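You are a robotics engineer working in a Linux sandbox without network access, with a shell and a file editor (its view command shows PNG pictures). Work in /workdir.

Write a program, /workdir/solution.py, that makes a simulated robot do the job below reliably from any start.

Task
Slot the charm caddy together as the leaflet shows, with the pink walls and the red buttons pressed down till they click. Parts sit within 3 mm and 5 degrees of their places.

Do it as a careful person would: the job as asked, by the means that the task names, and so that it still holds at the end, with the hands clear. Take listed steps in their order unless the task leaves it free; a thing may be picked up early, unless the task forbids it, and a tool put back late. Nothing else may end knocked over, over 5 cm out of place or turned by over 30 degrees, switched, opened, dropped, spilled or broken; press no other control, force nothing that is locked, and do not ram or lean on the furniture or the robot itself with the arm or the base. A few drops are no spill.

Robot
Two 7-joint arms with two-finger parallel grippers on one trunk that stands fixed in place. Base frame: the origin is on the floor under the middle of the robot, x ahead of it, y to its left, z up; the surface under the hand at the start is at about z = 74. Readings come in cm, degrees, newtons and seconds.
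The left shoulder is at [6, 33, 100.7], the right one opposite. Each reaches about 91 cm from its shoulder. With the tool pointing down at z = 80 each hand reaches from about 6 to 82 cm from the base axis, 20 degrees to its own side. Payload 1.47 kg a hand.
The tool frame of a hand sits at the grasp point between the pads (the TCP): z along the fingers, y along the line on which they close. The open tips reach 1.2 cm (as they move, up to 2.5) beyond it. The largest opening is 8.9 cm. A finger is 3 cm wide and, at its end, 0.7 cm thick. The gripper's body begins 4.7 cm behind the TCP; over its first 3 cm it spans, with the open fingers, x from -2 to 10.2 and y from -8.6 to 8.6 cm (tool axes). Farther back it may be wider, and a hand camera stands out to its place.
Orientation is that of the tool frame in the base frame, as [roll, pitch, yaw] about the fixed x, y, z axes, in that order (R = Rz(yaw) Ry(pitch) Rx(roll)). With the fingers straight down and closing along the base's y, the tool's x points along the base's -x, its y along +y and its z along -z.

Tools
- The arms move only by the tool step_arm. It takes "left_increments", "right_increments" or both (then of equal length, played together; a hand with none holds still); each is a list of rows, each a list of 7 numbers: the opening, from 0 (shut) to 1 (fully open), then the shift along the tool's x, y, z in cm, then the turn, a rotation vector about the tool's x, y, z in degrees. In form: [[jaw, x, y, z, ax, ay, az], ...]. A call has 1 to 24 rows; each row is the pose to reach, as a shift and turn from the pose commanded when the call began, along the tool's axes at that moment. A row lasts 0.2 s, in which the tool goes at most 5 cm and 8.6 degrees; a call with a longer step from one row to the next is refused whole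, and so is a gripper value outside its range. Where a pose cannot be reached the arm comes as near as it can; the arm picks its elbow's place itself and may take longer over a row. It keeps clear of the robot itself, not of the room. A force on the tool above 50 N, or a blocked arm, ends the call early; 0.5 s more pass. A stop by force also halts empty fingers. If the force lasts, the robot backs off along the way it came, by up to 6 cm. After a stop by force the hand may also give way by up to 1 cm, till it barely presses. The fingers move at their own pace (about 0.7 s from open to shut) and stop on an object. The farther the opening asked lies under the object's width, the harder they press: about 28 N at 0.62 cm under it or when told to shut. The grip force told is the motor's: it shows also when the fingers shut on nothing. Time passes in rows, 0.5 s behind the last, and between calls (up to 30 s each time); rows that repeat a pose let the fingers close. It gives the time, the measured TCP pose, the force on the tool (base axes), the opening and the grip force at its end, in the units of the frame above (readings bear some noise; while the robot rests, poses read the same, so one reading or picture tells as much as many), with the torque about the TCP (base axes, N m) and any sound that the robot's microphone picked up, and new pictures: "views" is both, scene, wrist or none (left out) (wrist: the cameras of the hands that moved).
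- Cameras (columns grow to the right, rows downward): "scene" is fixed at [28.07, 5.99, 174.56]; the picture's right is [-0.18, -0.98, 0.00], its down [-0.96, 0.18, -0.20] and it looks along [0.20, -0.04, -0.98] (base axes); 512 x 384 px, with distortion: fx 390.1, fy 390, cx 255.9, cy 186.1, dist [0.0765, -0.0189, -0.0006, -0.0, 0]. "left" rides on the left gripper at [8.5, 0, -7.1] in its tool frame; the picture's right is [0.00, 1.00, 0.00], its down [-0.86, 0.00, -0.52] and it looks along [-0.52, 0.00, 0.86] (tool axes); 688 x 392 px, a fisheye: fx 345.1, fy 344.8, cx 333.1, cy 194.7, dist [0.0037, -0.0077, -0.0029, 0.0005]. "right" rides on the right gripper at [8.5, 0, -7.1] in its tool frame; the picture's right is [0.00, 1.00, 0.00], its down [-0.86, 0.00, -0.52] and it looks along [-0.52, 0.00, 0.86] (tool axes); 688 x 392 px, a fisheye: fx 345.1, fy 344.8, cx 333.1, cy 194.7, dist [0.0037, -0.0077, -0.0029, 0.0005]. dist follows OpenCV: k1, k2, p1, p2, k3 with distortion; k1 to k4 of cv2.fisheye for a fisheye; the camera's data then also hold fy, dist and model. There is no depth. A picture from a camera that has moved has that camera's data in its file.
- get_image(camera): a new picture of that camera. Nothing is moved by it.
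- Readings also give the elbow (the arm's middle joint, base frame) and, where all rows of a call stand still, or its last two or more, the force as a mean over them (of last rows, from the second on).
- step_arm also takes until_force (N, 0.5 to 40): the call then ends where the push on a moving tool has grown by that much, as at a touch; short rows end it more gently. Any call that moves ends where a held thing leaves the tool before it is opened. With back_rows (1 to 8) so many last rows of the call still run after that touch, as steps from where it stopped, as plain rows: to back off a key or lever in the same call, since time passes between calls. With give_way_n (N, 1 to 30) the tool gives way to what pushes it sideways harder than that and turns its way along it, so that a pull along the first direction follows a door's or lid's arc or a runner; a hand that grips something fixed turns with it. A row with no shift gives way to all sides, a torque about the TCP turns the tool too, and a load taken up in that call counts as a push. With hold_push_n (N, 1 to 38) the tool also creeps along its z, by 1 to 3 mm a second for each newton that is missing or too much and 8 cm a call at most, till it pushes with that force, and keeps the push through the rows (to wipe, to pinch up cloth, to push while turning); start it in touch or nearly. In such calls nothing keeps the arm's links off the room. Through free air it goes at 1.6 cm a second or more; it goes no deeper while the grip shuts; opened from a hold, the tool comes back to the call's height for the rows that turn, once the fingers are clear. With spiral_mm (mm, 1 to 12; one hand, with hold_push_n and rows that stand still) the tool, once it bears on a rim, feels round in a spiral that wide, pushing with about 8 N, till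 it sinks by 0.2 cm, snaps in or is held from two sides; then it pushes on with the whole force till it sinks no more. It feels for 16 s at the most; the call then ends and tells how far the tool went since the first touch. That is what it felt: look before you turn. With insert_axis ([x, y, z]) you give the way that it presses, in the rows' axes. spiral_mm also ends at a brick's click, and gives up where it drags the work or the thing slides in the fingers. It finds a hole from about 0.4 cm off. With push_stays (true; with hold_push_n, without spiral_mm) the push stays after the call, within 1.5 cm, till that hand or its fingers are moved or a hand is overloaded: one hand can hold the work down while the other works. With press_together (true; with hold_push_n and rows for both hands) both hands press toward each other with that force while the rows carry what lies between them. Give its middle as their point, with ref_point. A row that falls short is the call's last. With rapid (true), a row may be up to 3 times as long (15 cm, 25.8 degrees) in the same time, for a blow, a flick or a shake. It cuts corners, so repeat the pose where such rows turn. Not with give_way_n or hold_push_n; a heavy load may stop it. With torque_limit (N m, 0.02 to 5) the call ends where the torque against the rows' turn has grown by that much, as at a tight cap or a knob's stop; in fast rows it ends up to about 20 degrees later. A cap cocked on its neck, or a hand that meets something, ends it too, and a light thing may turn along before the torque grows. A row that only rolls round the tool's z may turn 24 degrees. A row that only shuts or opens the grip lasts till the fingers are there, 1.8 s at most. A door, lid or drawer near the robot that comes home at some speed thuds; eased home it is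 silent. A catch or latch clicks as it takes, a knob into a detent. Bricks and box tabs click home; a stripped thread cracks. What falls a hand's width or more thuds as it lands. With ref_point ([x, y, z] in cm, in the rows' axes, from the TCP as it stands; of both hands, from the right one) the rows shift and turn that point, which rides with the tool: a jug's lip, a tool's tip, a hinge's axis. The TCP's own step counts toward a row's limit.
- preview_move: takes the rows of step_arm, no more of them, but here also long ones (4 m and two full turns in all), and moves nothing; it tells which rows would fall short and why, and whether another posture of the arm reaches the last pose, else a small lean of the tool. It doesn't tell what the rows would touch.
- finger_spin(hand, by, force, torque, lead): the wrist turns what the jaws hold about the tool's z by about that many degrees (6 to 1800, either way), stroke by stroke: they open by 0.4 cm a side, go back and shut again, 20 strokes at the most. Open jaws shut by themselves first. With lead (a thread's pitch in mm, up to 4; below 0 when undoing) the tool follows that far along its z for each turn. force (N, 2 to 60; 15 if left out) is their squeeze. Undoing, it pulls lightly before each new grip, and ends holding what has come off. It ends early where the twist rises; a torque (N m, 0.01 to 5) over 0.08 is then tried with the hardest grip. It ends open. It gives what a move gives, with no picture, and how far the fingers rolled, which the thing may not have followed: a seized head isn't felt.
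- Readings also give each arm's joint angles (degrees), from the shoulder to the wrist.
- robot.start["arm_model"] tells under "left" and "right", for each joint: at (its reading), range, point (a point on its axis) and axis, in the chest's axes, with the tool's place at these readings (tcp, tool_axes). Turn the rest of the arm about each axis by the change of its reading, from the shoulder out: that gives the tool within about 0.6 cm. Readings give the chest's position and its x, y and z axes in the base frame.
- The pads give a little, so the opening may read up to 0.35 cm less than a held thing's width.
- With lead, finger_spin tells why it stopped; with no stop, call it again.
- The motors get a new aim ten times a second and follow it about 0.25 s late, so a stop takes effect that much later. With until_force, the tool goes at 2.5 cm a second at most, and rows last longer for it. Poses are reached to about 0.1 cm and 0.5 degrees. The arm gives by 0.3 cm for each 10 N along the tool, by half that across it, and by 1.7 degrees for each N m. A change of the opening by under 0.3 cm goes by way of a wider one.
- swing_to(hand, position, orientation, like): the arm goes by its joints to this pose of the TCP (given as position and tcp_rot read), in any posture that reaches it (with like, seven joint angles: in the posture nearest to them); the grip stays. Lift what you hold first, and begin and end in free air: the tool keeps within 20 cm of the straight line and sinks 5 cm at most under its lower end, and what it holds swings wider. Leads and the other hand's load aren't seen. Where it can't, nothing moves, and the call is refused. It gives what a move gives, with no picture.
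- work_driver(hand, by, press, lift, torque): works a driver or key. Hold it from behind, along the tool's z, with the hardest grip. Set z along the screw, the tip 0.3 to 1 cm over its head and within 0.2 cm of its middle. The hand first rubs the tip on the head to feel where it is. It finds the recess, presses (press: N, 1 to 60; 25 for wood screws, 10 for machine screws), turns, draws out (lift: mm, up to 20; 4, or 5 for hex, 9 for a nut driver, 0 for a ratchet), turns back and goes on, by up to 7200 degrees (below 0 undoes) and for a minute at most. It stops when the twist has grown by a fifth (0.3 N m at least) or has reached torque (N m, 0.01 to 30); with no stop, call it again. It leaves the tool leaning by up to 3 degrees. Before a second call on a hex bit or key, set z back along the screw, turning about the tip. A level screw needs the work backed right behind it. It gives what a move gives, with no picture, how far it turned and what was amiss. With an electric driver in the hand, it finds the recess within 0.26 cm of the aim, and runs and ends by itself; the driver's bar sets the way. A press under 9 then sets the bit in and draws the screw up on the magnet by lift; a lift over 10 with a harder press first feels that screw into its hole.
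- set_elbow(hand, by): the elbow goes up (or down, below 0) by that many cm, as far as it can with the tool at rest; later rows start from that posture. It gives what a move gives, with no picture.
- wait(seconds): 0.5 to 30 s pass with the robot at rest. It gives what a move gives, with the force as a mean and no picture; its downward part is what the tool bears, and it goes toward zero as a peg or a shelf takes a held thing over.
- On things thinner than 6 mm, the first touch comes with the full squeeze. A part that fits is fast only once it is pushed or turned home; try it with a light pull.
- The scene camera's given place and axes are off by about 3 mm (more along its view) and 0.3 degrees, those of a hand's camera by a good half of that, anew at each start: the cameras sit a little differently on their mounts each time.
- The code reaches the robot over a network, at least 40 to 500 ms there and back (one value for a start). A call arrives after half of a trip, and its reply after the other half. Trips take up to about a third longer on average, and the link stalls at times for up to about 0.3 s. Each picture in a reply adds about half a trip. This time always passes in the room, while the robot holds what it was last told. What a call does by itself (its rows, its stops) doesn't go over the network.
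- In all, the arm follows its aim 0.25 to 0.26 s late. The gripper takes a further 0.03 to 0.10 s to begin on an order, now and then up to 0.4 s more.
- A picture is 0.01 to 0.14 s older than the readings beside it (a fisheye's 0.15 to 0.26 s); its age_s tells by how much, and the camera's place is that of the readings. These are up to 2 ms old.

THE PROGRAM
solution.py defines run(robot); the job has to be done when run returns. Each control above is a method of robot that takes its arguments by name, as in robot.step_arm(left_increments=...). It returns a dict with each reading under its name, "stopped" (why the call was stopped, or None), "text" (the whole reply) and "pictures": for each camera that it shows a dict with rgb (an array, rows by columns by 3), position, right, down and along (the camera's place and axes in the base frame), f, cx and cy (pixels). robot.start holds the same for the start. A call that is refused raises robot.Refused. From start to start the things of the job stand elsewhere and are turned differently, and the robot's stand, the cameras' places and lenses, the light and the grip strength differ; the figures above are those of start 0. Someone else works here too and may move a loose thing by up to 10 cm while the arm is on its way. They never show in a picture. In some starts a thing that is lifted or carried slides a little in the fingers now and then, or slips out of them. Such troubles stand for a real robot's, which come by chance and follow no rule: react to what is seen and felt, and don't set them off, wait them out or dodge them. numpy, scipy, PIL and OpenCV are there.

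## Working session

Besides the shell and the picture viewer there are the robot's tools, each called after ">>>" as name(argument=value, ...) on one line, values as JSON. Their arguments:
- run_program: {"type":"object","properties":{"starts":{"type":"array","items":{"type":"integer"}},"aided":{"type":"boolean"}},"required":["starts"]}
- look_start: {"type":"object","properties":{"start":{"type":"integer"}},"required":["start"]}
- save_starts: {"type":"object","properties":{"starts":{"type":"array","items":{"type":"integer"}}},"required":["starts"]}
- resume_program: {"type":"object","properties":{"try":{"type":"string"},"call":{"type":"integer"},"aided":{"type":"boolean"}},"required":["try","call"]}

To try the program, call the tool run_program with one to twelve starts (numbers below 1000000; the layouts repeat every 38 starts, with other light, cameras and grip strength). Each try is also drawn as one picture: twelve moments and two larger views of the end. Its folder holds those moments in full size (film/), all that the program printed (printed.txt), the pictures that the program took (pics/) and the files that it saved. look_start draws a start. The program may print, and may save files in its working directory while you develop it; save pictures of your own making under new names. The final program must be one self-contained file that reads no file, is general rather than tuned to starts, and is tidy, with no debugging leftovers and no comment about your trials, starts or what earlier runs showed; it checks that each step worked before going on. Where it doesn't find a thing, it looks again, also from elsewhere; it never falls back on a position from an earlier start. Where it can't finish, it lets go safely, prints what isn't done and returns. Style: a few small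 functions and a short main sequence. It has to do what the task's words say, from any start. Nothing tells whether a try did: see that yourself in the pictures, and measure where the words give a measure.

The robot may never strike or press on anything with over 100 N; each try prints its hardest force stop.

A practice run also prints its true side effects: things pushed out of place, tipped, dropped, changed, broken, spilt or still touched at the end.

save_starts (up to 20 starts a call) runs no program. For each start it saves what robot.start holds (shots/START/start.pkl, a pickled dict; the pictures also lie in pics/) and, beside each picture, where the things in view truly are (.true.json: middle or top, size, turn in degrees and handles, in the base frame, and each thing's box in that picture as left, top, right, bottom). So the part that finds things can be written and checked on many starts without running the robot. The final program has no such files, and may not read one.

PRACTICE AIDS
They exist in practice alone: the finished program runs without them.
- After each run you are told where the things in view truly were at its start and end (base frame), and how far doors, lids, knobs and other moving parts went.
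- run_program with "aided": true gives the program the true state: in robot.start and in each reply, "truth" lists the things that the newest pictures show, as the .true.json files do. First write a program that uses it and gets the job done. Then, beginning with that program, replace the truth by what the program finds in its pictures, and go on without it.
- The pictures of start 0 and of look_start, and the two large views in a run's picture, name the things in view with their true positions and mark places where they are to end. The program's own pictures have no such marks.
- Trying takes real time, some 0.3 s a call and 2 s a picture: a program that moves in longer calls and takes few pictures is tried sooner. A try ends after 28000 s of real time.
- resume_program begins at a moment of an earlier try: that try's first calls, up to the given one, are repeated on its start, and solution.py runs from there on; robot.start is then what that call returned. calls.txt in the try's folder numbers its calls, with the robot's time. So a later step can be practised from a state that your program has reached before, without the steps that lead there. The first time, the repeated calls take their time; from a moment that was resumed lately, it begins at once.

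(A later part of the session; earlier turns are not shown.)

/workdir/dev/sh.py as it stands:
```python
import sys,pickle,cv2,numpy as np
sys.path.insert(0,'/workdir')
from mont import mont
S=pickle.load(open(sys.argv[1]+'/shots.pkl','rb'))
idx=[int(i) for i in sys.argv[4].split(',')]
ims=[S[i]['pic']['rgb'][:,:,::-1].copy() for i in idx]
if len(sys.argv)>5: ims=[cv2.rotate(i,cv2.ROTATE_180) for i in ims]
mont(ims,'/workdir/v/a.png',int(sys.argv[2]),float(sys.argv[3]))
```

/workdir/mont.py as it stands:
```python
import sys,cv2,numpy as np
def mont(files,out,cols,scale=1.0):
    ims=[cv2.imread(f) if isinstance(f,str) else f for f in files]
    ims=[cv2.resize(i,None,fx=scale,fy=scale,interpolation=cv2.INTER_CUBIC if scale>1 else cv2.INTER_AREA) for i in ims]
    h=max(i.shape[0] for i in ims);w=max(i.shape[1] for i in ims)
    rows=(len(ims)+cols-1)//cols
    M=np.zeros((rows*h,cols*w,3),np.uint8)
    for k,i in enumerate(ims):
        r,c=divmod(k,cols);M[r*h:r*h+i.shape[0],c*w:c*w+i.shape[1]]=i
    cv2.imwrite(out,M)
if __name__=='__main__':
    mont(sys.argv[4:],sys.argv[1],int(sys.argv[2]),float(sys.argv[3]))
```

```bash
cd /workdir && tail -22 runs/011_start0/log.txt | cut -c1-220; echo; grep -n "install  handle" -A200 runs/011_start1/log.txt | cut -c1-200 | sed 's/J \[[^]]*\]//'
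```

```text
 105.2   choose cost 0.7 left lean 0 at [65.6  29.52 80.6 ] y-83.9 goal [63.14 -1.17 79.5 ] y169.5
 105.2   > pick  left long wall 
 109.8     . l 15 [60.75 28.96 89.65] y-84 e0.13/0.2 F [-0.1, -0.1, 0.8] g2.59 J [ 37  23 -37 104  16  58  89]   
 109.8     pic 14 left 
 109.8     sighting match 0.96 [65.59 29.5  75.2 ] y-83.8 ERR[long wall [-0.1   0.01  0.05] 0.2 tilt0] 
 111.8     . l 3 [65.62 29.63 85.92] y-84 e0.16/0.3 F [0.9, 0.7, 0.0] g2.59 J [ 30  35 -34  92  22  59  86]   
 113.0     . l 1 [65.51 29.41 84.64] y-84 e0.13/0.3 F [0.5, -0.3, 0.3] g2.59 J [ 30  36 -33  94  22  57  86] {'until_force': 4}  
 113.0     pic 15 left 
 113.0     sighting match 0.94 [65.66 29.52 75.2 ] y-84.0 ERR[long wall [-0.11  0.07  0.05] 0.0 tilt0] 
 113.0     last_look TrueERR[long wall [-0.09  0.07  0.05] 0.0 tilt0]
 114.7     . l 1 [65.74 29.53 84.06] y-84 e0.10/0.7 F [-0.1, 0.1, -0.2] g2.59 J [ 30  36 -33  94  22  56  86]   
 116.8     . l 6 [65.68 29.4  80.62] y-84 e0.10/0.5 F [0.7, 0.8, 1.0] g2.59 J [ 29  40 -31  94  24  53  85] {'until_force': 4}  
 118.1     . l 2 [65.63 29.41 80.59] y-84 e0.06/0.0 F [0.4, -0.4, -0.3] g0.60 J [ 29  40 -31  94  24  53  85]   
 119.6     . l 4 [65.54 29.52 83.63] y-84 e0.15/0.0 F [-0.3, -0.8, 0.6] g0.60 J [ 29  37 -32  94  23  56  86]   
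 119.6   < pick True
 119.6   > insert  left 
 121.1     DROPPED [65.63 29.49 88.95] None None
Not finished: the long wall slipped out of the fingers
 122.0 . l 13 [65.59 29.59 89.13] y-84 e38.40/22.4 F [-1.0, 0.5, 1.2] g0.00 J [ 30  33 -34  90  20  63  88]  STOP(the held thing left the tool; the comman) 
 125.4 . l 13 [ 32.03  41.95 102.69] y-61 e0.32/0.2 F [0.1, -0.2, -0.3] g0.00 J [ 23 -49 -29 141 -22  84 124]   
 126.8 set_elbow {'hand': 'left', 'by': 20} [-9.56, 32.85, 126.07] [-4.7, -41.4, -10.5, 141.4, -6.9, 79.8, 107.4] None
cpu 26 s, pictures 16

238: 314.4 > install  handle bar
239- 314.4   choose cost 0.1 left lean 0 at [49.44 19.87 76.62] y-94.4 goal [62.61  1.11 88.02] y-64.6
240- 314.4   > pick  left handle bar 
241- 320.3     . r 19 [ 31.76 -41.97 103.06] y154 e0.25/0.2 F [0.5, 0.0, 0.1] g2.61    
242- 323.4     . l 11 [44.6  20.4  85.76] y-94 e0.32/0.2 F [-0.7, 0.0, 0.2] g4.42    
243- 323.4     pic 34 left 
244- 323.4     sighting match 0.93 [49.54 20.16 74.  ] y85.8 ERR[handle bar [ 0.06 -0.03  0.  ] -0.2 tilt0]
245- 325.3     . l 2 [49.48 20.04 86.08] y-94 e0.15/0.2 F [-0.2, -0.1, 0.1] g4.42    
246- 328.4     . l 3 [49.41 20.13 80.59] y-94 e0.13/0.3 F [0.5, -0.8, 0.0] g4.42  {'until_force': 4}  
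247- 328.4     pic 35 left 
248- 328.4     sighting match 0.96 [49.58 20.2  74.  ] y85.5 ERR[handle bar [ 0.1  -0.07  0.  ] -0.5 tilt0]
249- 328.4     last_look TrueERR[handle bar [ 0.07 -0.07  0.  ] -0.5 tilt0]
250- 330.3     . l 1 [49.54 20.09 80.22] y-95 e0.13/0.3 F [-0.7, 0.6, -0.7] g4.42    
251- 332.6     . l 7 [49.68 20.19 76.66] y-95 e0.11/0.3 F [-0.1, -0.1, -0.5] g4.42  {'until_force': 4}  
252- 334.0     . l 2 [49.68 20.19 76.69] y-95 e0.03/0.0 F [-0.7, 0.8, 0.2] g2.58    
253- 335.6     . l 4 [49.59 20.25 79.69] y-95 e0.11/0.1 F [-0.2, 0.3, -0.9] g2.58    
254- 335.6   < pick True
255- 335.6   > insert  left 
256- 338.0     . l 8 [49.65 20.34 91.37] y-95 e0.11/0.1 F [-1.4, -0.3, -0.5] g2.58    
257- 340.4     . l 8 [58.09 -1.13 97.1 ] y-64 e0.14/0.4 F [0.8, -0.1, -0.2] g2.58    
258- 340.4     pic 36 left  held ERR[handle bar [ 0.11 -0.07  0.01] -0.2 tilt0]
259- 340.4     sighting match 0.93 [62.35  1.07 74.  ] y-64.7 ERR[floor [ 0.05 -0.19  0.  ] -0.7 tilt0] ERR[long wall [ 0.05 -0.17 -0.05] 0.3 tilt0]
260- 342.8     . l 3 [62.45  1.09 91.63] y-65 e0.19/0.3 F [0.3, -0.8, 0.4] g2.58    
261- 343.9     . l 1 [62.23  1.02 91.38] y-65 e0.18/0.4 F [0.2, 0.7, -0.6] g2.58  {'until_force': 4}  
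262- 343.9     pic 37 left  held ERR[handle bar [ 0.01  0.05 -0.01] 0.2 tilt0]
263- 343.9     sighting match 0.80 [62.47  1.22 74.  ] y-64.5 ERR[floor [-0.04 -0.02  0.  ] -0.5 tilt0] ERR[long wall [-0.05 -0.   -0.05] 0.5 tilt0]
264- 343.9     last_look TrueERR[floor [ 0.   -0.04  0.  ] -0.5 tilt0]
265- 346.3     . l 1 [62.45  1.35 90.57] y-64 e0.17/0.4 F [-0.4, 1.0, -0.7] g2.58  {'until_force': 4}  
266- 349.5     . l 10 [62.51  1.19 88.22] y-64 e0.63/0.2 F [-0.5, -0.6, 0.6] g2.58  {'until_force': 6} STOP(the force on the tool changed by as much) 
267- 349.5     lower 0.13
268- 349.5   < insert True
269- 351.0   . l 2 [62.5   1.21 88.22] y-64 e0.02/0.0 F [0.0, 0.3, -0.6] g4.37    
270- 352.8   . l 5 [62.53  1.4  94.08] y-64 e0.24/0.1 F [-0.3, 0.2, -0.4] g4.37    
271- 354.2   . l 2 [57.97 -1.   97.21] y-65 e0.19/0.3 F [-0.1, -0.3, -0.2] g4.37    
272- 354.2   pic 38 left 
273- 354.2   sighting match 0.92 [62.48  1.22 74.  ] y-64.5 ERR[floor [-0.03 -0.01  0.  ] -0.5 tilt0] ERR[long wall [-0.04  0.01 -0.05] 0.5 tilt0]
274- 354.2   rise_over_seat [0.03 0.04]ERR[handle bar [ 0.03  0.01 -0.1 ] -0.5 tilt0]
275- 354.2 > install  button
276- 354.2   choose cost 0.5 right lean 0 at [44.51 -4.76 76.63] y-60.0 goal [65.57 -5.28 89.03] y-64.5
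277- 354.2   > pick  right button 
278- 372.0     . l 17 [ 31.95  42.07 102.88] y-16 e0.15/0.1 F [-0.7, -0.1, 0.5] g4.37    
279- 377.0     . r 20 [40.21 -7.24 85.94] y-60 e0.07/0.3 F [0.4, -0.1, -0.9] g3.98    
280- 377.0     pic 39 right 
281- 377.0     sighting match 0.87 [44.71 -4.66 74.  ] y-0.0 ERR[button [0.01 0.04 0.  ] 0.0 tilt0]
282- 378.8     . r 2 [44.82 -4.63 85.96] y-60 e0.12/0.2 F [1.0, 0.0, 0.1] g3.98    
283- 381.8     . r 3 [44.57 -4.7  80.69] y-60 e0.15/0.3 F [-0.7, 0.2, -0.9] g3.98  {'until_force': 4}  
284- 381.8     pic 40 right 
285- 381.8     sighting match 0.85 [44.68 -4.6  74.  ] y-0.0 ERR[button [-0.02  0.1   0.  ] 0.0 tilt0]
286- 381.8     last_look TrueERR[button [-0.01  0.07  0.  ] 0.0 tilt0]
287- 383.6     . r 1 [44.71 -4.75 80.15] y-60 e0.12/0.3 F [0.0, 0.1, -0.5] g3.98    
288- 385.9     . r 6 [44.63 -4.61 76.66] y-60 e0.07/0.1 F [-0.4, 0.2, -0.2] g3.98  {'until_force': 4}  
289- 387.6     . r 2 [44.64 -4.6  76.68] y-60 e0.02/0.0 F [1.0, 0.4, 0.4] g2.04    
290- 389.3     . r 4 [44.61 -4.45 79.7 ] y-60 e0.15/0.0 F [-0.1, -0.6, -0.9] g2.04    
291- 389.3   < pick True
292- 389.3   > insert  right 
293- 391.7     . r 8 [44.7  -4.56 91.14] y-60 e0.20/0.0 F [-0.1, 0.8, -0.2] g2.04    
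294- 393.9     . r 7 [61.08 -7.31 97.99] y-65 e0.12/0.3 F [0.8, -0.1, 0.8] g2.04    
295- 393.9     pic 41 right  held ERR[button [-0.1   0.03  0.01] 0.0 tilt0]
296- 393.9     sighting match 0.91 [62.56  1.12 74.  ] y-64.5 ERR[floor [0.1  0.02 0.  ] -0.5 tilt0] ERR[long wall [ 0.09  0.04 -0.05] 0.5 tilt0]
297- 396.4     . r 3 [65.57 -5.31 91.62] y-65 e0.16/0.2 F [0.8, -0.8, -0.8] g2.04    
298- 397.4     . r 1 [65.65 -5.32 91.46] y-64 e0.02/0.5 F [0.8, -0.9, 0.0] g2.04  {'until_force': 4}  
299- 397.4     pic 42 right  held ERR[button [-0.01  0.02 -0.02] 0.0 tilt0]
300- 397.4     sighting match 0.90 [62.58  1.22 74.  ] y-64.6 ERR[floor [0.02 0.08 0.  ] -0.6 tilt0] ERR[long wall [ 0.01  0.1  -0.05] 0.4 tilt0]
301- 397.4     last_look TrueERR[floor [0.07 0.05 0.  ] -0.5 tilt0]
302- 399.8     . r 1 [65.74 -5.34 90.83] y-65 e0.18/0.1 F [0.4, -0.3, 0.2] g2.04  {'until_force': 4}  
303- 402.2     . r 8 [65.66 -5.3  89.19] y-65 e0.61/0.1 F [0.4, -0.4, -0.3] g2.04  {'until_force': 6} STOP(the force on the tool changed by as much) snap
304- 402.2     lower 0.11
305- 404.3     . r 6 [65.7  -5.3  89.17] y-65 e1.48/0.2 F [0.8, 0.3, 0.2] g2.04  {'until_force': 12} STOP(the force on the tool changed by as much) 
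306- 404.3   < insert True
307- 405.9   . r 2 [65.7  -5.3  89.16] y-65 e0.01/0.1 F [0.3, -0.1, 0.2] g3.96    
308- 407.7   . r 5 [65.73 -5.3  95.09] y-65 e0.08/0.1 F [0.2, 0.0, 0.1] g3.96    
309- 409.1   . r 2 [61.12 -7.46 98.13] y-65 e0.11/0.2 F [0.0, 0.0, 0.6] g3.96    
310- 409.1   pic 43 right 
311- 409.1   sighting match 0.90 [62.62  1.06 74.  ] y-63.7 ERR[floor [ 0.04 -0.    0.  ] 0.3 tilt0] ERR[long wall [ 0.11  0.06 -0.05] 0.3 tilt0]
312- 409.1   rise_over_seat [-0.38 -0.44]ERR[button [ 0.    0.01 -0.1 ] 0.0 tilt0]
313- 409.1 > install  button
314- 409.1   choose cost 0.5 right lean 0 at [ 56.17 -23.    76.63] y-60.0 goal [59.43  7.52 89.03] y-63.7
315- 409.1   > pick  right button 
316- 416.9     . r 8 [ 51.77 -25.63  91.89] y-60 e0.17/0.2 F [-0.4, -0.2, -0.7] g3.96    
317- 416.9     pic 44 right 
318- 416.9     sighting match 0.86 [ 56.3  -22.79  74.  ] y-0.0 ERR[button [0.   0.01 0.  ] 0.0 tilt0]
319- 419.2     . r 3 [ 56.47 -22.95  85.91] y-60 e0.25/0.5 F [0.4, -1.1, 0.6] g3.96    
320- 422.1     . r 3 [ 56.26 -22.72  80.63] y-60 e0.09/0.1 F [-0.2, 0.9, -0.8] g3.96  {'until_force': 4}  
321- 422.1     pic 45 right 
322- 422.1     sighting match 0.84 [ 56.34 -22.78  74.  ] y-0.0 ERR[button [0.04 0.02 0.  ] 0.0 tilt0]
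323- 422.1     last_look TrueERR[button [ 0.05 -0.    0.  ] 0.0 tilt0]
324- 423.9     . r 1 [ 56.29 -22.73  80.13] y-60 e0.09/0.1 F [-0.5, -0.1, -0.7] g3.96    
325- 426.1     . r 6 [ 56.35 -22.77  76.59] y-60 e0.05/0.4 F [-0.7, -0.5, 0.2] g3.96  {'until_force': 4}  
326- 427.8     . r 2 [ 56.33 -22.75  76.6 ] y-60 e0.03/0.1 F [-0.8, -0.2, 0.3] g2.08    
327- 429.5     . r 4 [ 56.38 -22.75  79.65] y-60 e0.07/0.1 F [-0.6, -0.3, 0.1] g2.08    
328- 429.5   < pick True
329- 429.5   > insert  right 
330- 432.1     . r 9 [ 56.36 -22.75  91.93] y-60 e0.03/0.1 F [-0.5, 0.4, 1.2] g2.08    
331- 435.1     . r 10 [54.96  5.38 97.96] y-64 e0.06/0.2 F [-0.1, 0.0, 0.2] g2.08    
332- 435.1     pic 46 right  held ERR[button [-0.12  0.02 -0.04] 0.0 tilt0]
333- 435.1     sighting match 0.94 [62.78  1.02 74.  ] y-63.7 ERR[floor [0.15 0.13 0.  ] 0.3 tilt0] ERR[long wall [ 0.22  0.19 -0.05] 0.3 tilt0]
334- 437.4     . r 3 [59.48  7.46 91.45] y-64 e0.13/0.1 F [0.0, -0.5, -0.5] g2.08    
335- 438.4     . r 1 [59.55  7.57 91.44] y-64 e0.06/0.1 F [0.5, 0.0, 0.8] g2.08  {'until_force': 4}  
336- 438.4     pic 47 right  held ERR[button [-0.02  0.01  0.04] 0.0 tilt0]
337- 438.4     sighting match 0.92 [62.63  1.07 74.  ] y-64.0 ERR[floor [0.04 0.02 0.  ] -0.0 tilt0] ERR[long wall [ 0.12  0.08 -0.05] -0.0 tilt0]
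338- 438.4     last_look TrueERR[floor [0.06 0.05 0.  ] 0.0 tilt0]
339- 440.8     . r 1 [59.55  7.57 90.6 ] y-64 e0.06/0.2 F [-1.1, -0.6, 0.6] g2.08  {'until_force': 4}  
340- 443.4     . r 8 [59.54  7.76 89.15] y-64 e0.67/0.2 F [0.6, 1.2, 0.4] g2.08  {'until_force': 6} STOP(the force on the tool changed by as much) snap
341- 443.4     lower 0.15
342- 445.4     . r 6 [59.56  7.74 89.15] y-64 e1.50/0.1 F [0.2, 1.0, 0.8] g2.08  {'until_force': 12} STOP(the force on the tool changed by as much) 
343- 445.4   < insert True
344- 447.1   . r 2 [59.59  7.7  89.11] y-64 e0.06/0.1 F [-0.5, 0.6, 0.2] g4.01    
345- 449.0   . r 5 [59.44  7.59 95.13] y-64 e0.19/0.1 F [-0.3, -0.2, -0.2] g4.01    
346- 450.2   . r 2 [54.96  5.53 97.91] y-64 e0.23/0.4 F [0.1, 0.2, -0.3] g4.01    
347- 450.2   pic 48 right 
348- 450.2   sighting match 0.95 [62.79  1.09 74.  ] y-64.6 ERR[floor [0.14 0.04 0.  ] 0.4 tilt0] ERR[long wall [ 0.13  0.06 -0.05] 0.4 tilt0]
349- 450.2   rise_over_seat [-0.01 -1.44]ERR[button [ 0.11 -0.1  -0.1 ] 0.0 tilt0]
350- 455.9 . r 18 [ 32.12 -42.01 103.38] y-121 e0.40/0.3 F [0.4, 0.2, 1.0] g4.01    
351-cpu 64 s, pictures 49
```

View /workdir/runs/011_start0/film.png

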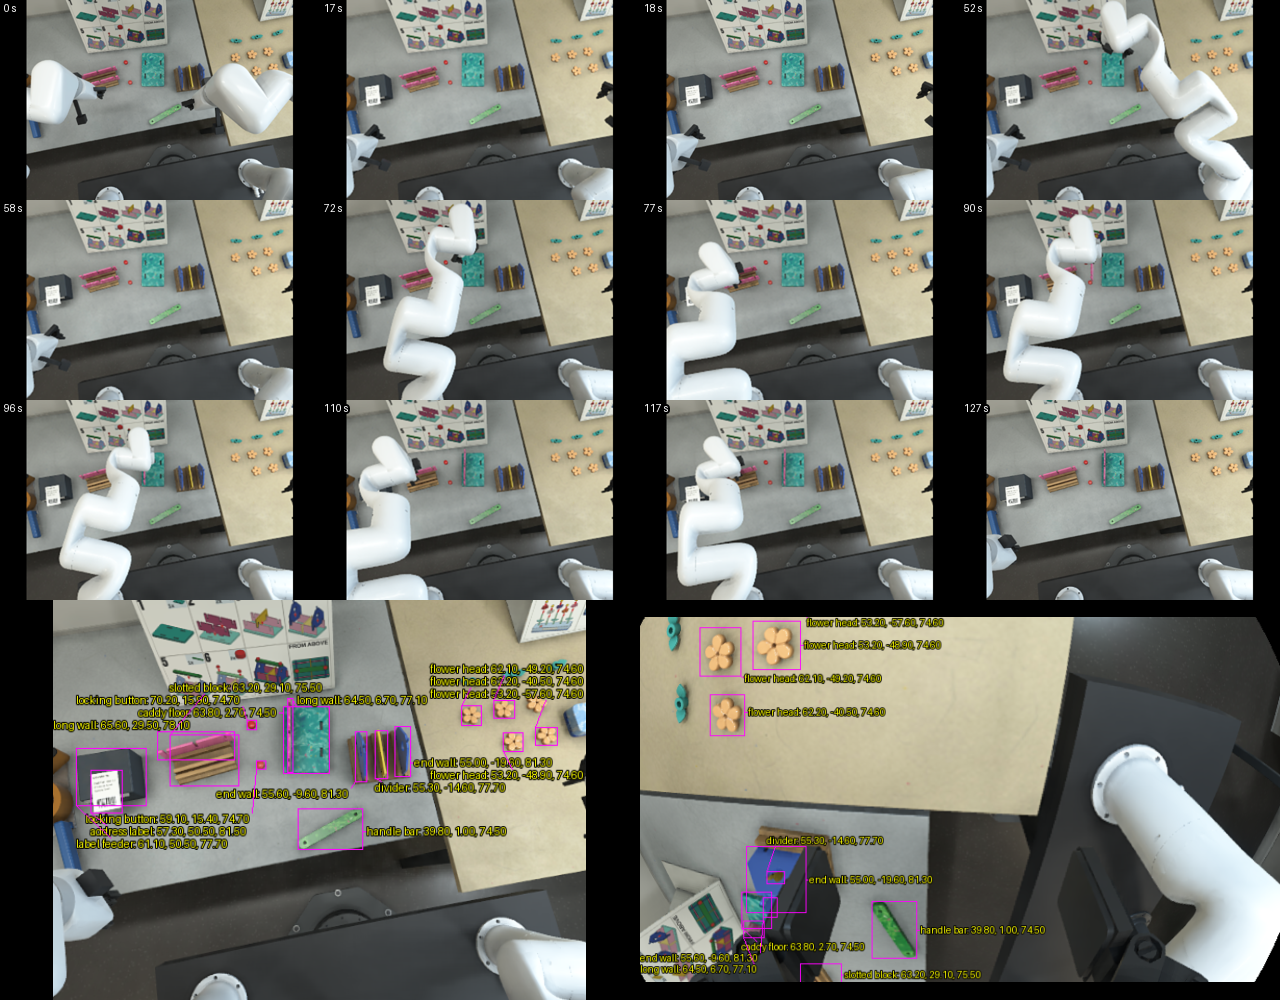

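```bash
cd /workdir && cat > dev/lg.sh <<'E'
#!/bin/sh
# lg.sh run from to [j]
awk -v a=$2 -v b=$3 '{t=$1+0} t>=a && t<=b' runs/$1/log.txt | if [ -z "$4" ]; then sed 's/J \[[^]]*\]//'; else cat; fi | sed "s/{'until_force': \([0-9]*\)}/u\1/; s/STOP(the force on the tool changed by as much)/TOUCH/; s/  */ /g" | cut -c1-190
E
chmod +x dev/lg.sh; grep -n "install\|< pick\|< insert\|refind\|DROP" runs/011_start2/log.txt | head -60 | cut -c1-100 | tr -s ' ' | tr '\n' ';'; echo; echo; dev/lg.sh 011_start3 60 125
```

```text
35: 74.1 > install long wall;50: 89.0 < pick True;65: 103.4 < insert True;73: 108.3 > install long wall;88: 121.1 < pick True;116: 149.3 < insert True;125: 154.2 > install divider;140: 177.8 < pick True;152: 194.0 < insert True;159: 198.8 > install end wall;175: 213.3 < pick True;189: 228.9 < insert True;197: 234.3 > install end wall;212: 246.9 < pick True;239: 275.7 < insert True;246: 279.7 > install handle bar;262: 299.8 < pick True;289: 318.1 < insert False;312: 347.5 < pick True;339: 365.2 < insert False;362: 394.1 < pick True;389: 412.0 < insert False;412: 441.4 < pick True;439: 459.5 < insert False;462: 488.6 < pick True;489: 506.5 < insert False;511: 535.3 DROPPED [50.17 28.67 79.63] None None;538: 571.1 < pick True;565: 589.4 < insert False;588: 618.3 < pick True;615: 636.9 < insert False;

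 62.9 . l 17 [58.19 1.59 92.21] y1 e0.27/0.3 F [-0.1, 0.3, -0.2] g8.87 
 62.9 pic 6 left 
 66.1 . l 11 [60.65 -1.14 91.86] y80 e0.15/0.1 F [0.4, -0.4, 0.2] g8.87 
 66.1 pic 7 left 
 70.8 . l 19 [63.4 3.72 92.05] y-139 e0.07/0.2 F [0.1, -0.1, 0.8] g8.87 
 70.8 pic 8 left 
 70.8 fit_mount agree 0.96
 70.8 < calibrate (array([-4.33, 0.47, 0.68]), array([ -0.99, 11.8 , -19.77]), 'ERR[floor [0.07 0.07 0. ] 22.6 tilt0]')
 70.8 > install long wall
 70.8 choose cost 0.7 left lean 0 at [60.54 26.3 80.6 ] y-124.0 goal [64.81 3.69 79.5 ] y-61.4
 70.8 > pick left long wall 
 74.3 . l 9 [56.56 28.96 89.66] y-124 e0.22/0.3 F [0.1, -0.6, -0.3] g2.57 
 74.3 pic 9 left 
 74.3 sighting NONE [60.54 26.3 75.2 ] y56.0 ERR[long wall [-0.17 0.07 0.05] 0.0 tilt0] ERR[long wall [-0.14 0.03 0.05] 0.0 tilt0]
 74.3 > refind left 
 74.3 pic 10 left 
 74.3 pic 11 scene 
 78.9 . l 4 [55.54 29.7 89.56] y-101 e0.16/0.2 F [0.6, -0.2, -0.7] g2.57 
 78.9 pic 12 left 
 78.9 sighting match 0.78 [60.39 28.7 75.2 ] y79.3 ERR[long wall [2.2 0.73 0.05] 23.3 tilt0] ERR[long wall [0.23 1.08 0.05] 23.3 tilt0]
 78.9 < pick False
 78.9 choose cost 0.7 left lean 0 at [60.39 28.7 80.6 ] y79.3 goal [64.81 3.69 79.5 ] y118.6
 78.9 > pick left long wall 
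 84.9 . l 24 [55.41 29.6 89.55] y79 e0.09/0.0 F [0.6, 0.3, 0.1] g2.57 
 84.9 pic 13 left 
 84.9 sighting NONE [60.39 28.7 75.2 ] y79.3 ERR[long wall [2.2 0.73 0.05] 23.3 tilt0] ERR[long wall [0.23 1.08 0.05] 23.3 tilt0]
 84.9 > refind left 
 84.9 pic 14 left 
 84.9 pic 15 scene 
 84.9 > survey 
 90.0 . l 11 [ 50.07 18.02 107.98] y3 e0.08/0.4 F [-0.3, 0.0, -1.1] g8.87 
 90.0 pic 16 left 
 93.3 . l 11 [ 31.94 42. 103.17] y54 e0.18/0.5 F [0.0, 0.1, 0.1] g8.87 
 98.8 . r 24 [ 43.7 -22.67 106.3 ] y-91 e0.16/0.5 F [1.0, -0.2, 0.1] g8.90 
 102.0 . r 13 [ 50.05 -11.94 108.15] y4 e0.17/0.2 F [0.4, -0.1, -0.2] g8.90 
 102.0 pic 17 right 
 105.4 . r 12 [ 31.84 -41.8 102.93] y-54 e0.27/0.4 F [0.0, 1.0, -0.8] g8.90 
 106.8 set_elbow {'hand': 'right', 'by': 20} [-8.89, -29.67, 126.11] [-13.5, -41.4, -3.8, 141.7, -2.5, 79.6, -141.6] None
 106.8 pic 18 scene 
 106.8 < survey [('floor', '[61.3 1.77 74. ] y-61.4', 'ERR[floor [0.07 0.07 0. ] 22.6 tilt0]'), ('long wall', '[61.86 27.95 75.2 ] y55.9', 'ERR[long wall [ 1.94 -0.09 0.05] -0.1 tilt0]'), ('
 112.7 . l 11 [57.53 30.77 89.59] y56 e0.19/0.5 F [-0.9, 0.8, 0.8] g8.87 
 112.7 pic 19 left 
 112.7 sighting match 0.67 [63.47 29.26 75.2 ] y78.8 ERR[long wall [ 3.34 -2.16 0.05] 22.8 tilt0] ERR[long wall [ 1.41 -1.83 0.05] 22.8 tilt0]
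 114.6 . l 4 [58.57 30.12 89.52] y79 e0.14/0.4 F [0.4, 1.2, -0.2] g8.87 
 114.6 pic 20 left 
 114.6 sighting match 0.60 [63.48 29.16 75.2 ] y78.4 ERR[long wall [ 3.26 -2.17 0.05] 22.4 tilt0] ERR[long wall [ 1.36 -1.85 0.05] 22.4 tilt0]
 114.6 < pick False
 114.6 choose cost 7.0 left lean 27 at [63.55 29.52 80.33] y-101.6 goal [64.63 4.01 79.23] y-61.4
 114.6 > pick left long wall 
 120.7 . l 24 [58.72 30.48 89.31] y-127 e0.09/0.2 F [-0.4, 1.0, 0.8] g2.65 
 122.2 . l 4 [58.57 30.53 89.43] y-102 e0.13/0.3 F [-0.7, 0.1, 0.2] g2.65 
 122.2 pic 21 left 
 122.2 sighting NONE [63.48 29.16 75.2 ] y78.4 ERR[long wall [ 3.26 -2.17 0.05] 22.4 tilt0] ERR[long wall [ 1.36 -1.85 0.05] 22.4 tilt0]
 122.2 > refind left 
 122.2 pic 22 left 
 122.2 pic 23 scene 
 122.2 > survey 
```

```bash
cd /workdir && dev/lg.sh 011_start3 0 60; python3 dev/sh.py runs/011_start3 3 0.6 0,1,2,3,4,5,6,7,8; dev/lg.sh 011_start2 279 325
```

```text
 0.0 > survey 
 2.9 . r 11 [ 32.08 -42.3 103.03] y-54 e0.31/0.2 F [-0.3, -0.1, 0.5] g8.90 
 4.2 set_elbow {'hand': 'right', 'by': 20} [-9.26, -32.75, 126.23] [-4.9, -41.1, -10.7, 140.7, -7.2, 80.1, -137.8] None
 5.6 . l 4 [ 50.1 17.91 108.24] y3 e0.28/0.3 F [0.8, -0.5, -0.4] g8.87 
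 5.6 pic 0 left 
 8.9 . l 11 [ 31.78 42.2 102.57] y54 e0.52/0.6 F [-0.3, 0.1, 0.0] g8.87 SHORT 
 10.4 set_elbow {'hand': 'left', 'by': 20} [-9.82, 33.25, 125.63] [-3.2, -42.5, -11.9, 142.3, -8.1, 79.4, -136.4] None
 13.4 . r 12 [ 50.09 -11.8 107.8 ] y3 e0.30/0.4 F [0.6, 0.1, 0.9] g8.90 
 13.4 pic 1 right 
 16.7 . r 12 [ 31.89 -42.15 103.13] y-54 e0.23/0.6 F [0.6, 0.0, 0.2] g8.90 
 16.7 pic 2 scene 
 16.7 < survey [('floor', '[61.15 1.67 74. ] y-84.3', 'ERR[floor [ 0.12 -0.06 0. ] -0.3 tilt0]'), ('long wall', '[60.54 26.3 75.2 ] y56.0', 'ERR[long wall [-0.17 0.07 0.05] 0.0 tilt0]'), ('l
 16.7 > bring_rack 
 16.7 > bring_floor 
 16.7 floor_goal [61.15 1.67 74. ] y-84.3 -> [61.15 1.67 74. ] y-84.3 cost [0.11 0.11]
 16.7 > calibrate right
 44.3 . r 18 [57.97 1.88 92.02] y2 e0.37/0.5 F [0.3, -0.7, 0.7] g8.90 
 44.3 pic 3 right 
 47.6 . r 11 [60.57 4.56 91.9 ] y-78 e0.12/0.1 F [0.3, 0.9, -0.1] g8.90 
 47.6 pic 4 right 
 52.3 . r 19 [63.46 -0.26 91.89] y142 e0.16/0.3 F [-0.3, -0.7, -0.4] g8.90 
 52.3 pic 5 right 
 52.3 fit_mount agree 0.97
 52.3 < calibrate (array([ 0.21, -0.27, -0.09]), array([-0.62, -0.3 , 0.04]), 'ERR[floor [ 0.02 -0.03 0. ] -0.4 tilt0]')
 52.3 > calibrate left
 57.5 . r 18 [ 32.14 -42.01 103.06] y93 e0.15/0.2 F [0.8, 0.1, -1.0] g8.90 
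 58.9 set_elbow {'hand': 'right', 'by': 20} [-8.83, -30.97, 126.31] [-9.5, -40.6, -6.8, 140.7, -4.5, 80.0, 72.6] None
Not finished: the long wall is not seen clearly
cpu 59 s, pictures 45
 279.7 . r 2 [52.32 10.19 94. ] y-122 e0.06/0.2 F [-0.6, -0.2, -1.0] g2.61 
 279.7 pic 35 right 
 279.7 sighting match 0.96 [62.73 3.91 74. ] y-31.9 ERR[floor [ 0.04 -0.2 -0. ] 0.1 tilt0] ERR[long wall [-0.03 -0.25 -0.05] 0.1 tilt0]
 279.7 rise_over_seat [-0.01 0.05]ERR[end wall [-0.21 -0.03 -0.05] 0.1 tilt0]
 279.7 > install handle bar
 279.7 choose cost 0.1 left lean 0 at [49.66 28.8 76.62] y97.8 goal [62.73 3.91 88.02] y148.1
 279.7 > pick left handle bar 
 285.1 . r 19 [ 31.8 -41.89 103.15] y176 e0.27/0.2 F [-0.5, 0.7, 0.1] g2.61 
 288.9 . l 15 [44.73 28.19 85.99] y98 e0.07/0.4 F [-0.4, 0.7, -0.7] g4.40 
 288.9 pic 36 left 
 288.9 sighting match 0.92 [49.79 28.84 74. ] y-81.8 ERR[handle bar [-0.04 -0. 0. ] 0.2 tilt0]
 290.5 . l 2 [49.77 28.83 86.12] y98 e0.12/0.3 F [0.9, 0.4, -0.6] g4.40 
 293.4 . l 3 [49.86 28.77 80.54] y98 e0.12/0.2 F [0.5, 0.0, 1.2] g4.40 u4 
 293.4 pic 37 left 
 293.4 sighting match 0.94 [49.73 28.65 74. ] y-81.7 ERR[handle bar [ 0.14 -0.09 0. ] 0.3 tilt0]
 293.4 last_look TrueERR[handle bar [ 0.09 -0.07 0. ] 0.3 tilt0]
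 294.9 . l 1 [49.65 28.64 80.07] y98 e0.11/0.2 F [0.0, -0.8, -0.6] g4.40 
 297.0 . l 6 [49.79 28.75 76.65] y98 e0.09/0.2 F [0.1, -0.6, 0.4] g4.40 u4 
 298.3 . l 2 [49.77 28.75 76.65] y98 e0.02/0.1 F [1.0, 0.6, -0.3] g2.60 
 299.8 . l 4 [49.74 28.75 79.67] y98 e0.04/0.4 F [-0.1, -0.4, 0.4] g2.60 
 299.8 < pick True
 299.8 > insert left 
 302.1 . l 8 [49.75 28.78 91.4 ] y98 e0.09/0.0 F [-0.1, 0.2, -0.6] g2.60 
 305.1 . l 11 [59.94 -0.4 96.94] y148 e0.17/0.4 F [0.1, 0.5, -0.9] g2.60 
 305.1 pic 38 left held ERR[handle bar [ 0.02 -0.04 -0.11] -0.1 tilt1]
 305.1 sighting match 0.79 [62.91 4.2 74. ] y-31.4 ERR[floor [ 0.04 0.15 -0. ] 0.6 tilt0] ERR[long wall [-0.06 0.1 -0.05] 0.6 tilt0]
 307.1 . l 3 [62.93 4.34 91.58] y149 e0.18/0.3 F [-1.7, -0.3, -0.9] g2.60 
 307.9 . l 1 [62.89 4.29 91.38] y149 e0.09/0.4 F [0.8, 1.3, 0.0] g2.60 u4 
 307.9 pic 39 left held ERR[handle bar [ 0.06 -0. 0.03] -0.2 tilt0]
 307.9 sighting NONE [62.91 4.2 74. ] y-31.4 ERR[floor [ 0.04 0.15 -0. ] 0.6 tilt0] ERR[long wall [-0.06 0.1 -0.05] 0.6 tilt0]
 307.9 last_look FalseERR[floor [ 0.04 0.15 -0. ] 0.6 tilt0]
 309.9 . l 3 [60.26 0.03 97.08] y148 e0.07/0.3 F [-0.1, 0.1, -0.8] g2.60 
 309.9 pic 40 left held ERR[handle bar [ 0.09 0.05 -0.07] 0.4 tilt1]
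 309.9 sighting match 0.83 [62.87 4.09 74. ] y-31.4 ERR[floor [ 0.06 0.03 -0. ] 0.6 tilt0] ERR[long wall [-0.05 -0.02 -0.05] 0.6 tilt0]
 312.2 . l 3 [62.8 4.13 91.52] y149 e0.07/0.4 F [0.0, 0.1, -0.3] g2.60 
 313.1 . l 1 [62.79 4.08 91.47] y148 e0.05/0.4 F [0.2, -1.1, -1.1] g2.60 u4 
 313.1 pic 41 left held ERR[handle bar [ 0.07 -0.01 0.02] 0.3 tilt0]
 313.1 sighting NONE [62.87 4.09 74. ] y-31.4 ERR[floor [ 0.06 0.03 -0. ] 0.6 tilt0] ERR[long wall [-0.05 -0.02 -0.05] 0.6 tilt0]
 313.1 last_look FalseERR[floor [ 0.06 0.03 -0. ] 0.6 tilt0]
 315.2 . l 3 [60.23 -0.26 97.05] y149 e0.12/0.2 F [-0.3, -0.6, 0.2] g2.60 
 315.2 pic 42 left held ERR[handle bar [ 0.12 -0.03 0. ] -0.4 tilt0]
 315.2 sighting match 0.82 [62.86 4.1 74. ] y-31.4 ERR[floor [ 0.05 0.03 -0. ] 0.6 tilt0] ERR[long wall [-0.06 -0.02 -0.05] 0.6 tilt0]
 317.2 . l 3 [62.81 4.1 91.43] y149 e0.04/0.1 F [-0.3, -0.3, -0.1] g2.60 
 318.1 . l 1 [62.85 4.18 91.43] y149 e0.07/0.3 F [-0.4, -0.9, 0.3] g2.60 u4 
 318.1 pic 43 left held ERR[handle bar [ 0.11 -0. -0.02] -0.4 tilt1]
 318.1 sighting NONE [62.86 4.1 74. ] y-31.4 ERR[floor [ 0.05 0.03 -0. ] 0.6 tilt0] ERR[long wall [-0.06 -0.02 -0.05] 0.6 tilt0]
 318.1 last_look FalseERR[floor [ 0.05 0.03 -0. ] 0.6 tilt0]
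 318.1 < insert False
 321.6 . l 10 [49.44 28.73 91.23] y99 e0.29/0.3 F [-0.4, -0.5, -0.9] g2.60 
```

View /workdir/v/a.png

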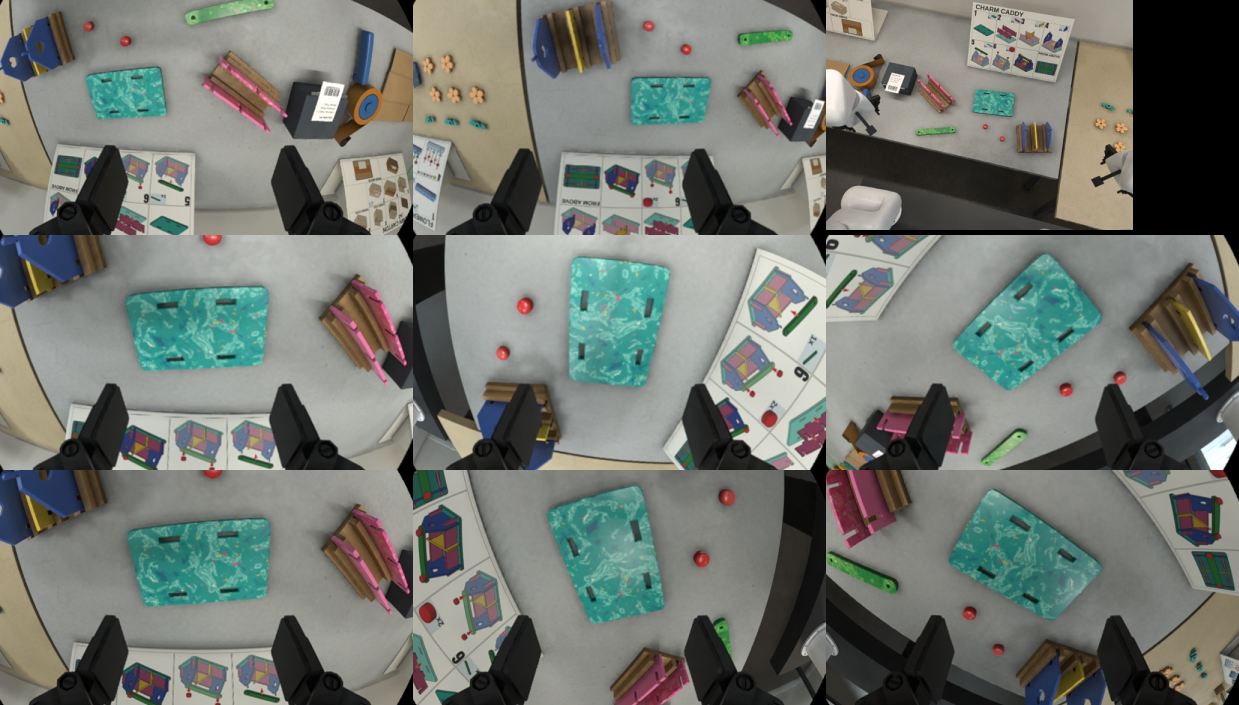

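```bash
cd /workdir && dev/lg.sh 011_start22 15 75 | grep -v "pic " | cut -c1-150; echo ....; grep -n "install\|< pick\|< insert\|refind\|DROP\|choose\|lower\|rise" runs/011_start22/log.txt | cut -c1-130 | tr -s ' '
```

```text
 16.3 . r 12 [ 31.68 -41.88 102.69] y-54 e0.46/0.6 F [0.2, -0.2, -0.4] g8.86 
 16.3 < survey [('floor', '[72.95 8.61 74. ] y-36.2', 'ERR[floor [ 0.05 -0.33 -0. ] -0.2 tilt0]'), ('long wall', '[81.12 30.41 75.2 ] y80.9', 'ERR[lon
 16.3 > bring_rack 
 16.3 > slide rack 
 16.3 choose cost 1.4 left lean -27 at [83.64 30. 81.05] y170.9 goal [76.04 31.22 81.05] y170.9
 33.7 . l 19 [75.22 25.5 90.08] y171 e0.35/0.3 F [0.4, -0.6, -0.9] g7.03 
 33.7 sighting match 0.69 [81.26 30.89 75.2 ] y81.4 ERR[long wall [ 0.09 -0.05 0.05] 0.4 tilt0] ERR[long wall [ 0.15 -0.1 0.05] 0.4 tilt0]
 36.6 . l 8 [83.84 30.73 86.42] y171 e0.23/0.3 F [0.2, 1.0, -0.3] g7.03 
 39.1 . l 2 [83.86 30.39 81.82] y171 e0.27/0.2 F [-0.9, 0.5, 0.2] g7.03 u4 
 40.6 . l 4 [83.73 30.32 80.98] y171 e0.22/0.1 F [0.4, -0.5, 0.3] g7.03 u3 
 44.6 . l 13 [76.01 31. 81.1 ] y171 e0.13/0.1 F [1.4, -0.4, 1.7] g7.03 u15 
 46.3 . l 5 [75.92 31.03 87.94] y171 e0.19/0.0 F [-0.6, -0.8, -0.3] g7.03 
 46.3 sighting match 0.77 [74.61 31.43 75.2 ] y80.7 ERR[long wall [-0.03 -0.22 0.05] -0.3 tilt0] ERR[long wall [-0.04 -0.18 0.05] -0.3 tilt0]
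 46.3 > bring_floor 
 46.3 floor_goal [72.95 8.61 74. ] y-36.2 -> [63. 9. 74.] y-51.2 cost [4.79 0.22]
 46.3 > slide floor 
 46.3 choose cost 0.1 left lean -10 at [72.63 8.56 77.06] y-171.2 goal [62.68 9.04 77.06] y173.8
 53.2 . l 10 [71.86 13.37 86.09] y-171 e0.13/0.4 F [0.3, 0.4, -1.1] g7.03 
 53.2 sighting match 0.95 [73.16 8.94 74. ] y-36.0 ERR[floor [ 0.02 0.07 -0. ] -0.0 tilt0]
 55.2 . l 3 [72.94 9. 86.25] y-171 e0.15/0.3 F [0.1, -0.4, 0.2] g7.03 
 59.2 . l 4 [72.82 8.97 78.16] y-171 e0.13/0.2 F [0.4, -0.2, -0.5] g7.03 u4 
 60.9 . l 6 [72.78 8.91 77.1 ] y-171 e0.74/0.1 F [-0.1, -1.0, 1.0] g7.03 u3 TOUCH 
 61.8 . l 1 [72.83 8.9 77.08] y-171 e0.33/0.1 F [-1.4, 0.3, 4.5] g7.02 
 66.7 . l 17 [62.79 8.98 77.07] y174 e0.37/0.2 F [0.5, -0.5, 8.2] g7.08 u15 
 68.4 . l 5 [62.6 9.14 83.33] y174 e0.78/0.5 F [0.2, 0.7, 0.7] g7.00 SHORT 
 68.4 sighting match 0.95 [62.98 9.08 74. ] y-50.1 ERR[floor [-0.01 0.11 -0. ] -0.1 tilt0]
 68.4 floor_goal [62.98 9.08 74. ] y-50.1 -> [62.98 9.08 74. ] y-50.1 cost [0.27 0.27]
 68.4 > calibrate right
 73.3 . l 2 [62.65 9.07 86.32] y174 e0.13/0.0 F [0.0, -0.2, 0.3] g7.00 
....
14: 16.3 choose cost 1.4 left lean -27 at [83.64 30. 81.05] y170.9 goal [76.04 31.22 81.05] y170.9
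28: 46.3 choose cost 0.1 left lean -10 at [72.63 8.56 77.06] y-171.2 goal [62.68 9.04 77.06] y173.8
64: 111.0 > install long wall
65: 111.0 choose cost 0.7 left lean 0 at [69.68 32.23 80.6 ] y80.7 goal [65.97 11.49 79.5 ] y129.9
79: 124.8 < pick True
92: 138.1 lower 0.02
94: 139.8 < insert True
101: 145.0 rise_over_seat [-0.06 -0.05]ERR[long wall [-0.06 0.04 -0.05] 0.2 tilt0]
102: 145.0 > install long wall
103: 145.0 choose cost 0.7 left lean 0 at [74.43 31.37 80.6 ] y81.0 goal [59.9 6.37 79.5 ] y130.2
117: 158.3 < pick True
130: 172.4 lower 0.02
132: 174.0 < insert True
139: 179.4 rise_over_seat [-0.08 -0.03]ERR[long wall [-0.02 -0. -0.05] -0.1 tilt0]
142: 179.4 choose cost 0.4 left lean -10 at [69.2 32.32 79.06] y171.0 goal [75.71 31.29 79.06] y171.1
150: 195.8 > install divider
151: 195.8 choose cost 18.3 right lean -27 at [ 68.24 -16.38 80.73] y175.8 goal [61.88 7.66 80.53] y-140.1
165: 217.8 < pick True
176: 230.8 lower 4.95
182: 235.3 > refind right 
206: 278.4 lower 6.50
217: 289.7 lower 4.96
223: 294.0 > refind right 
```

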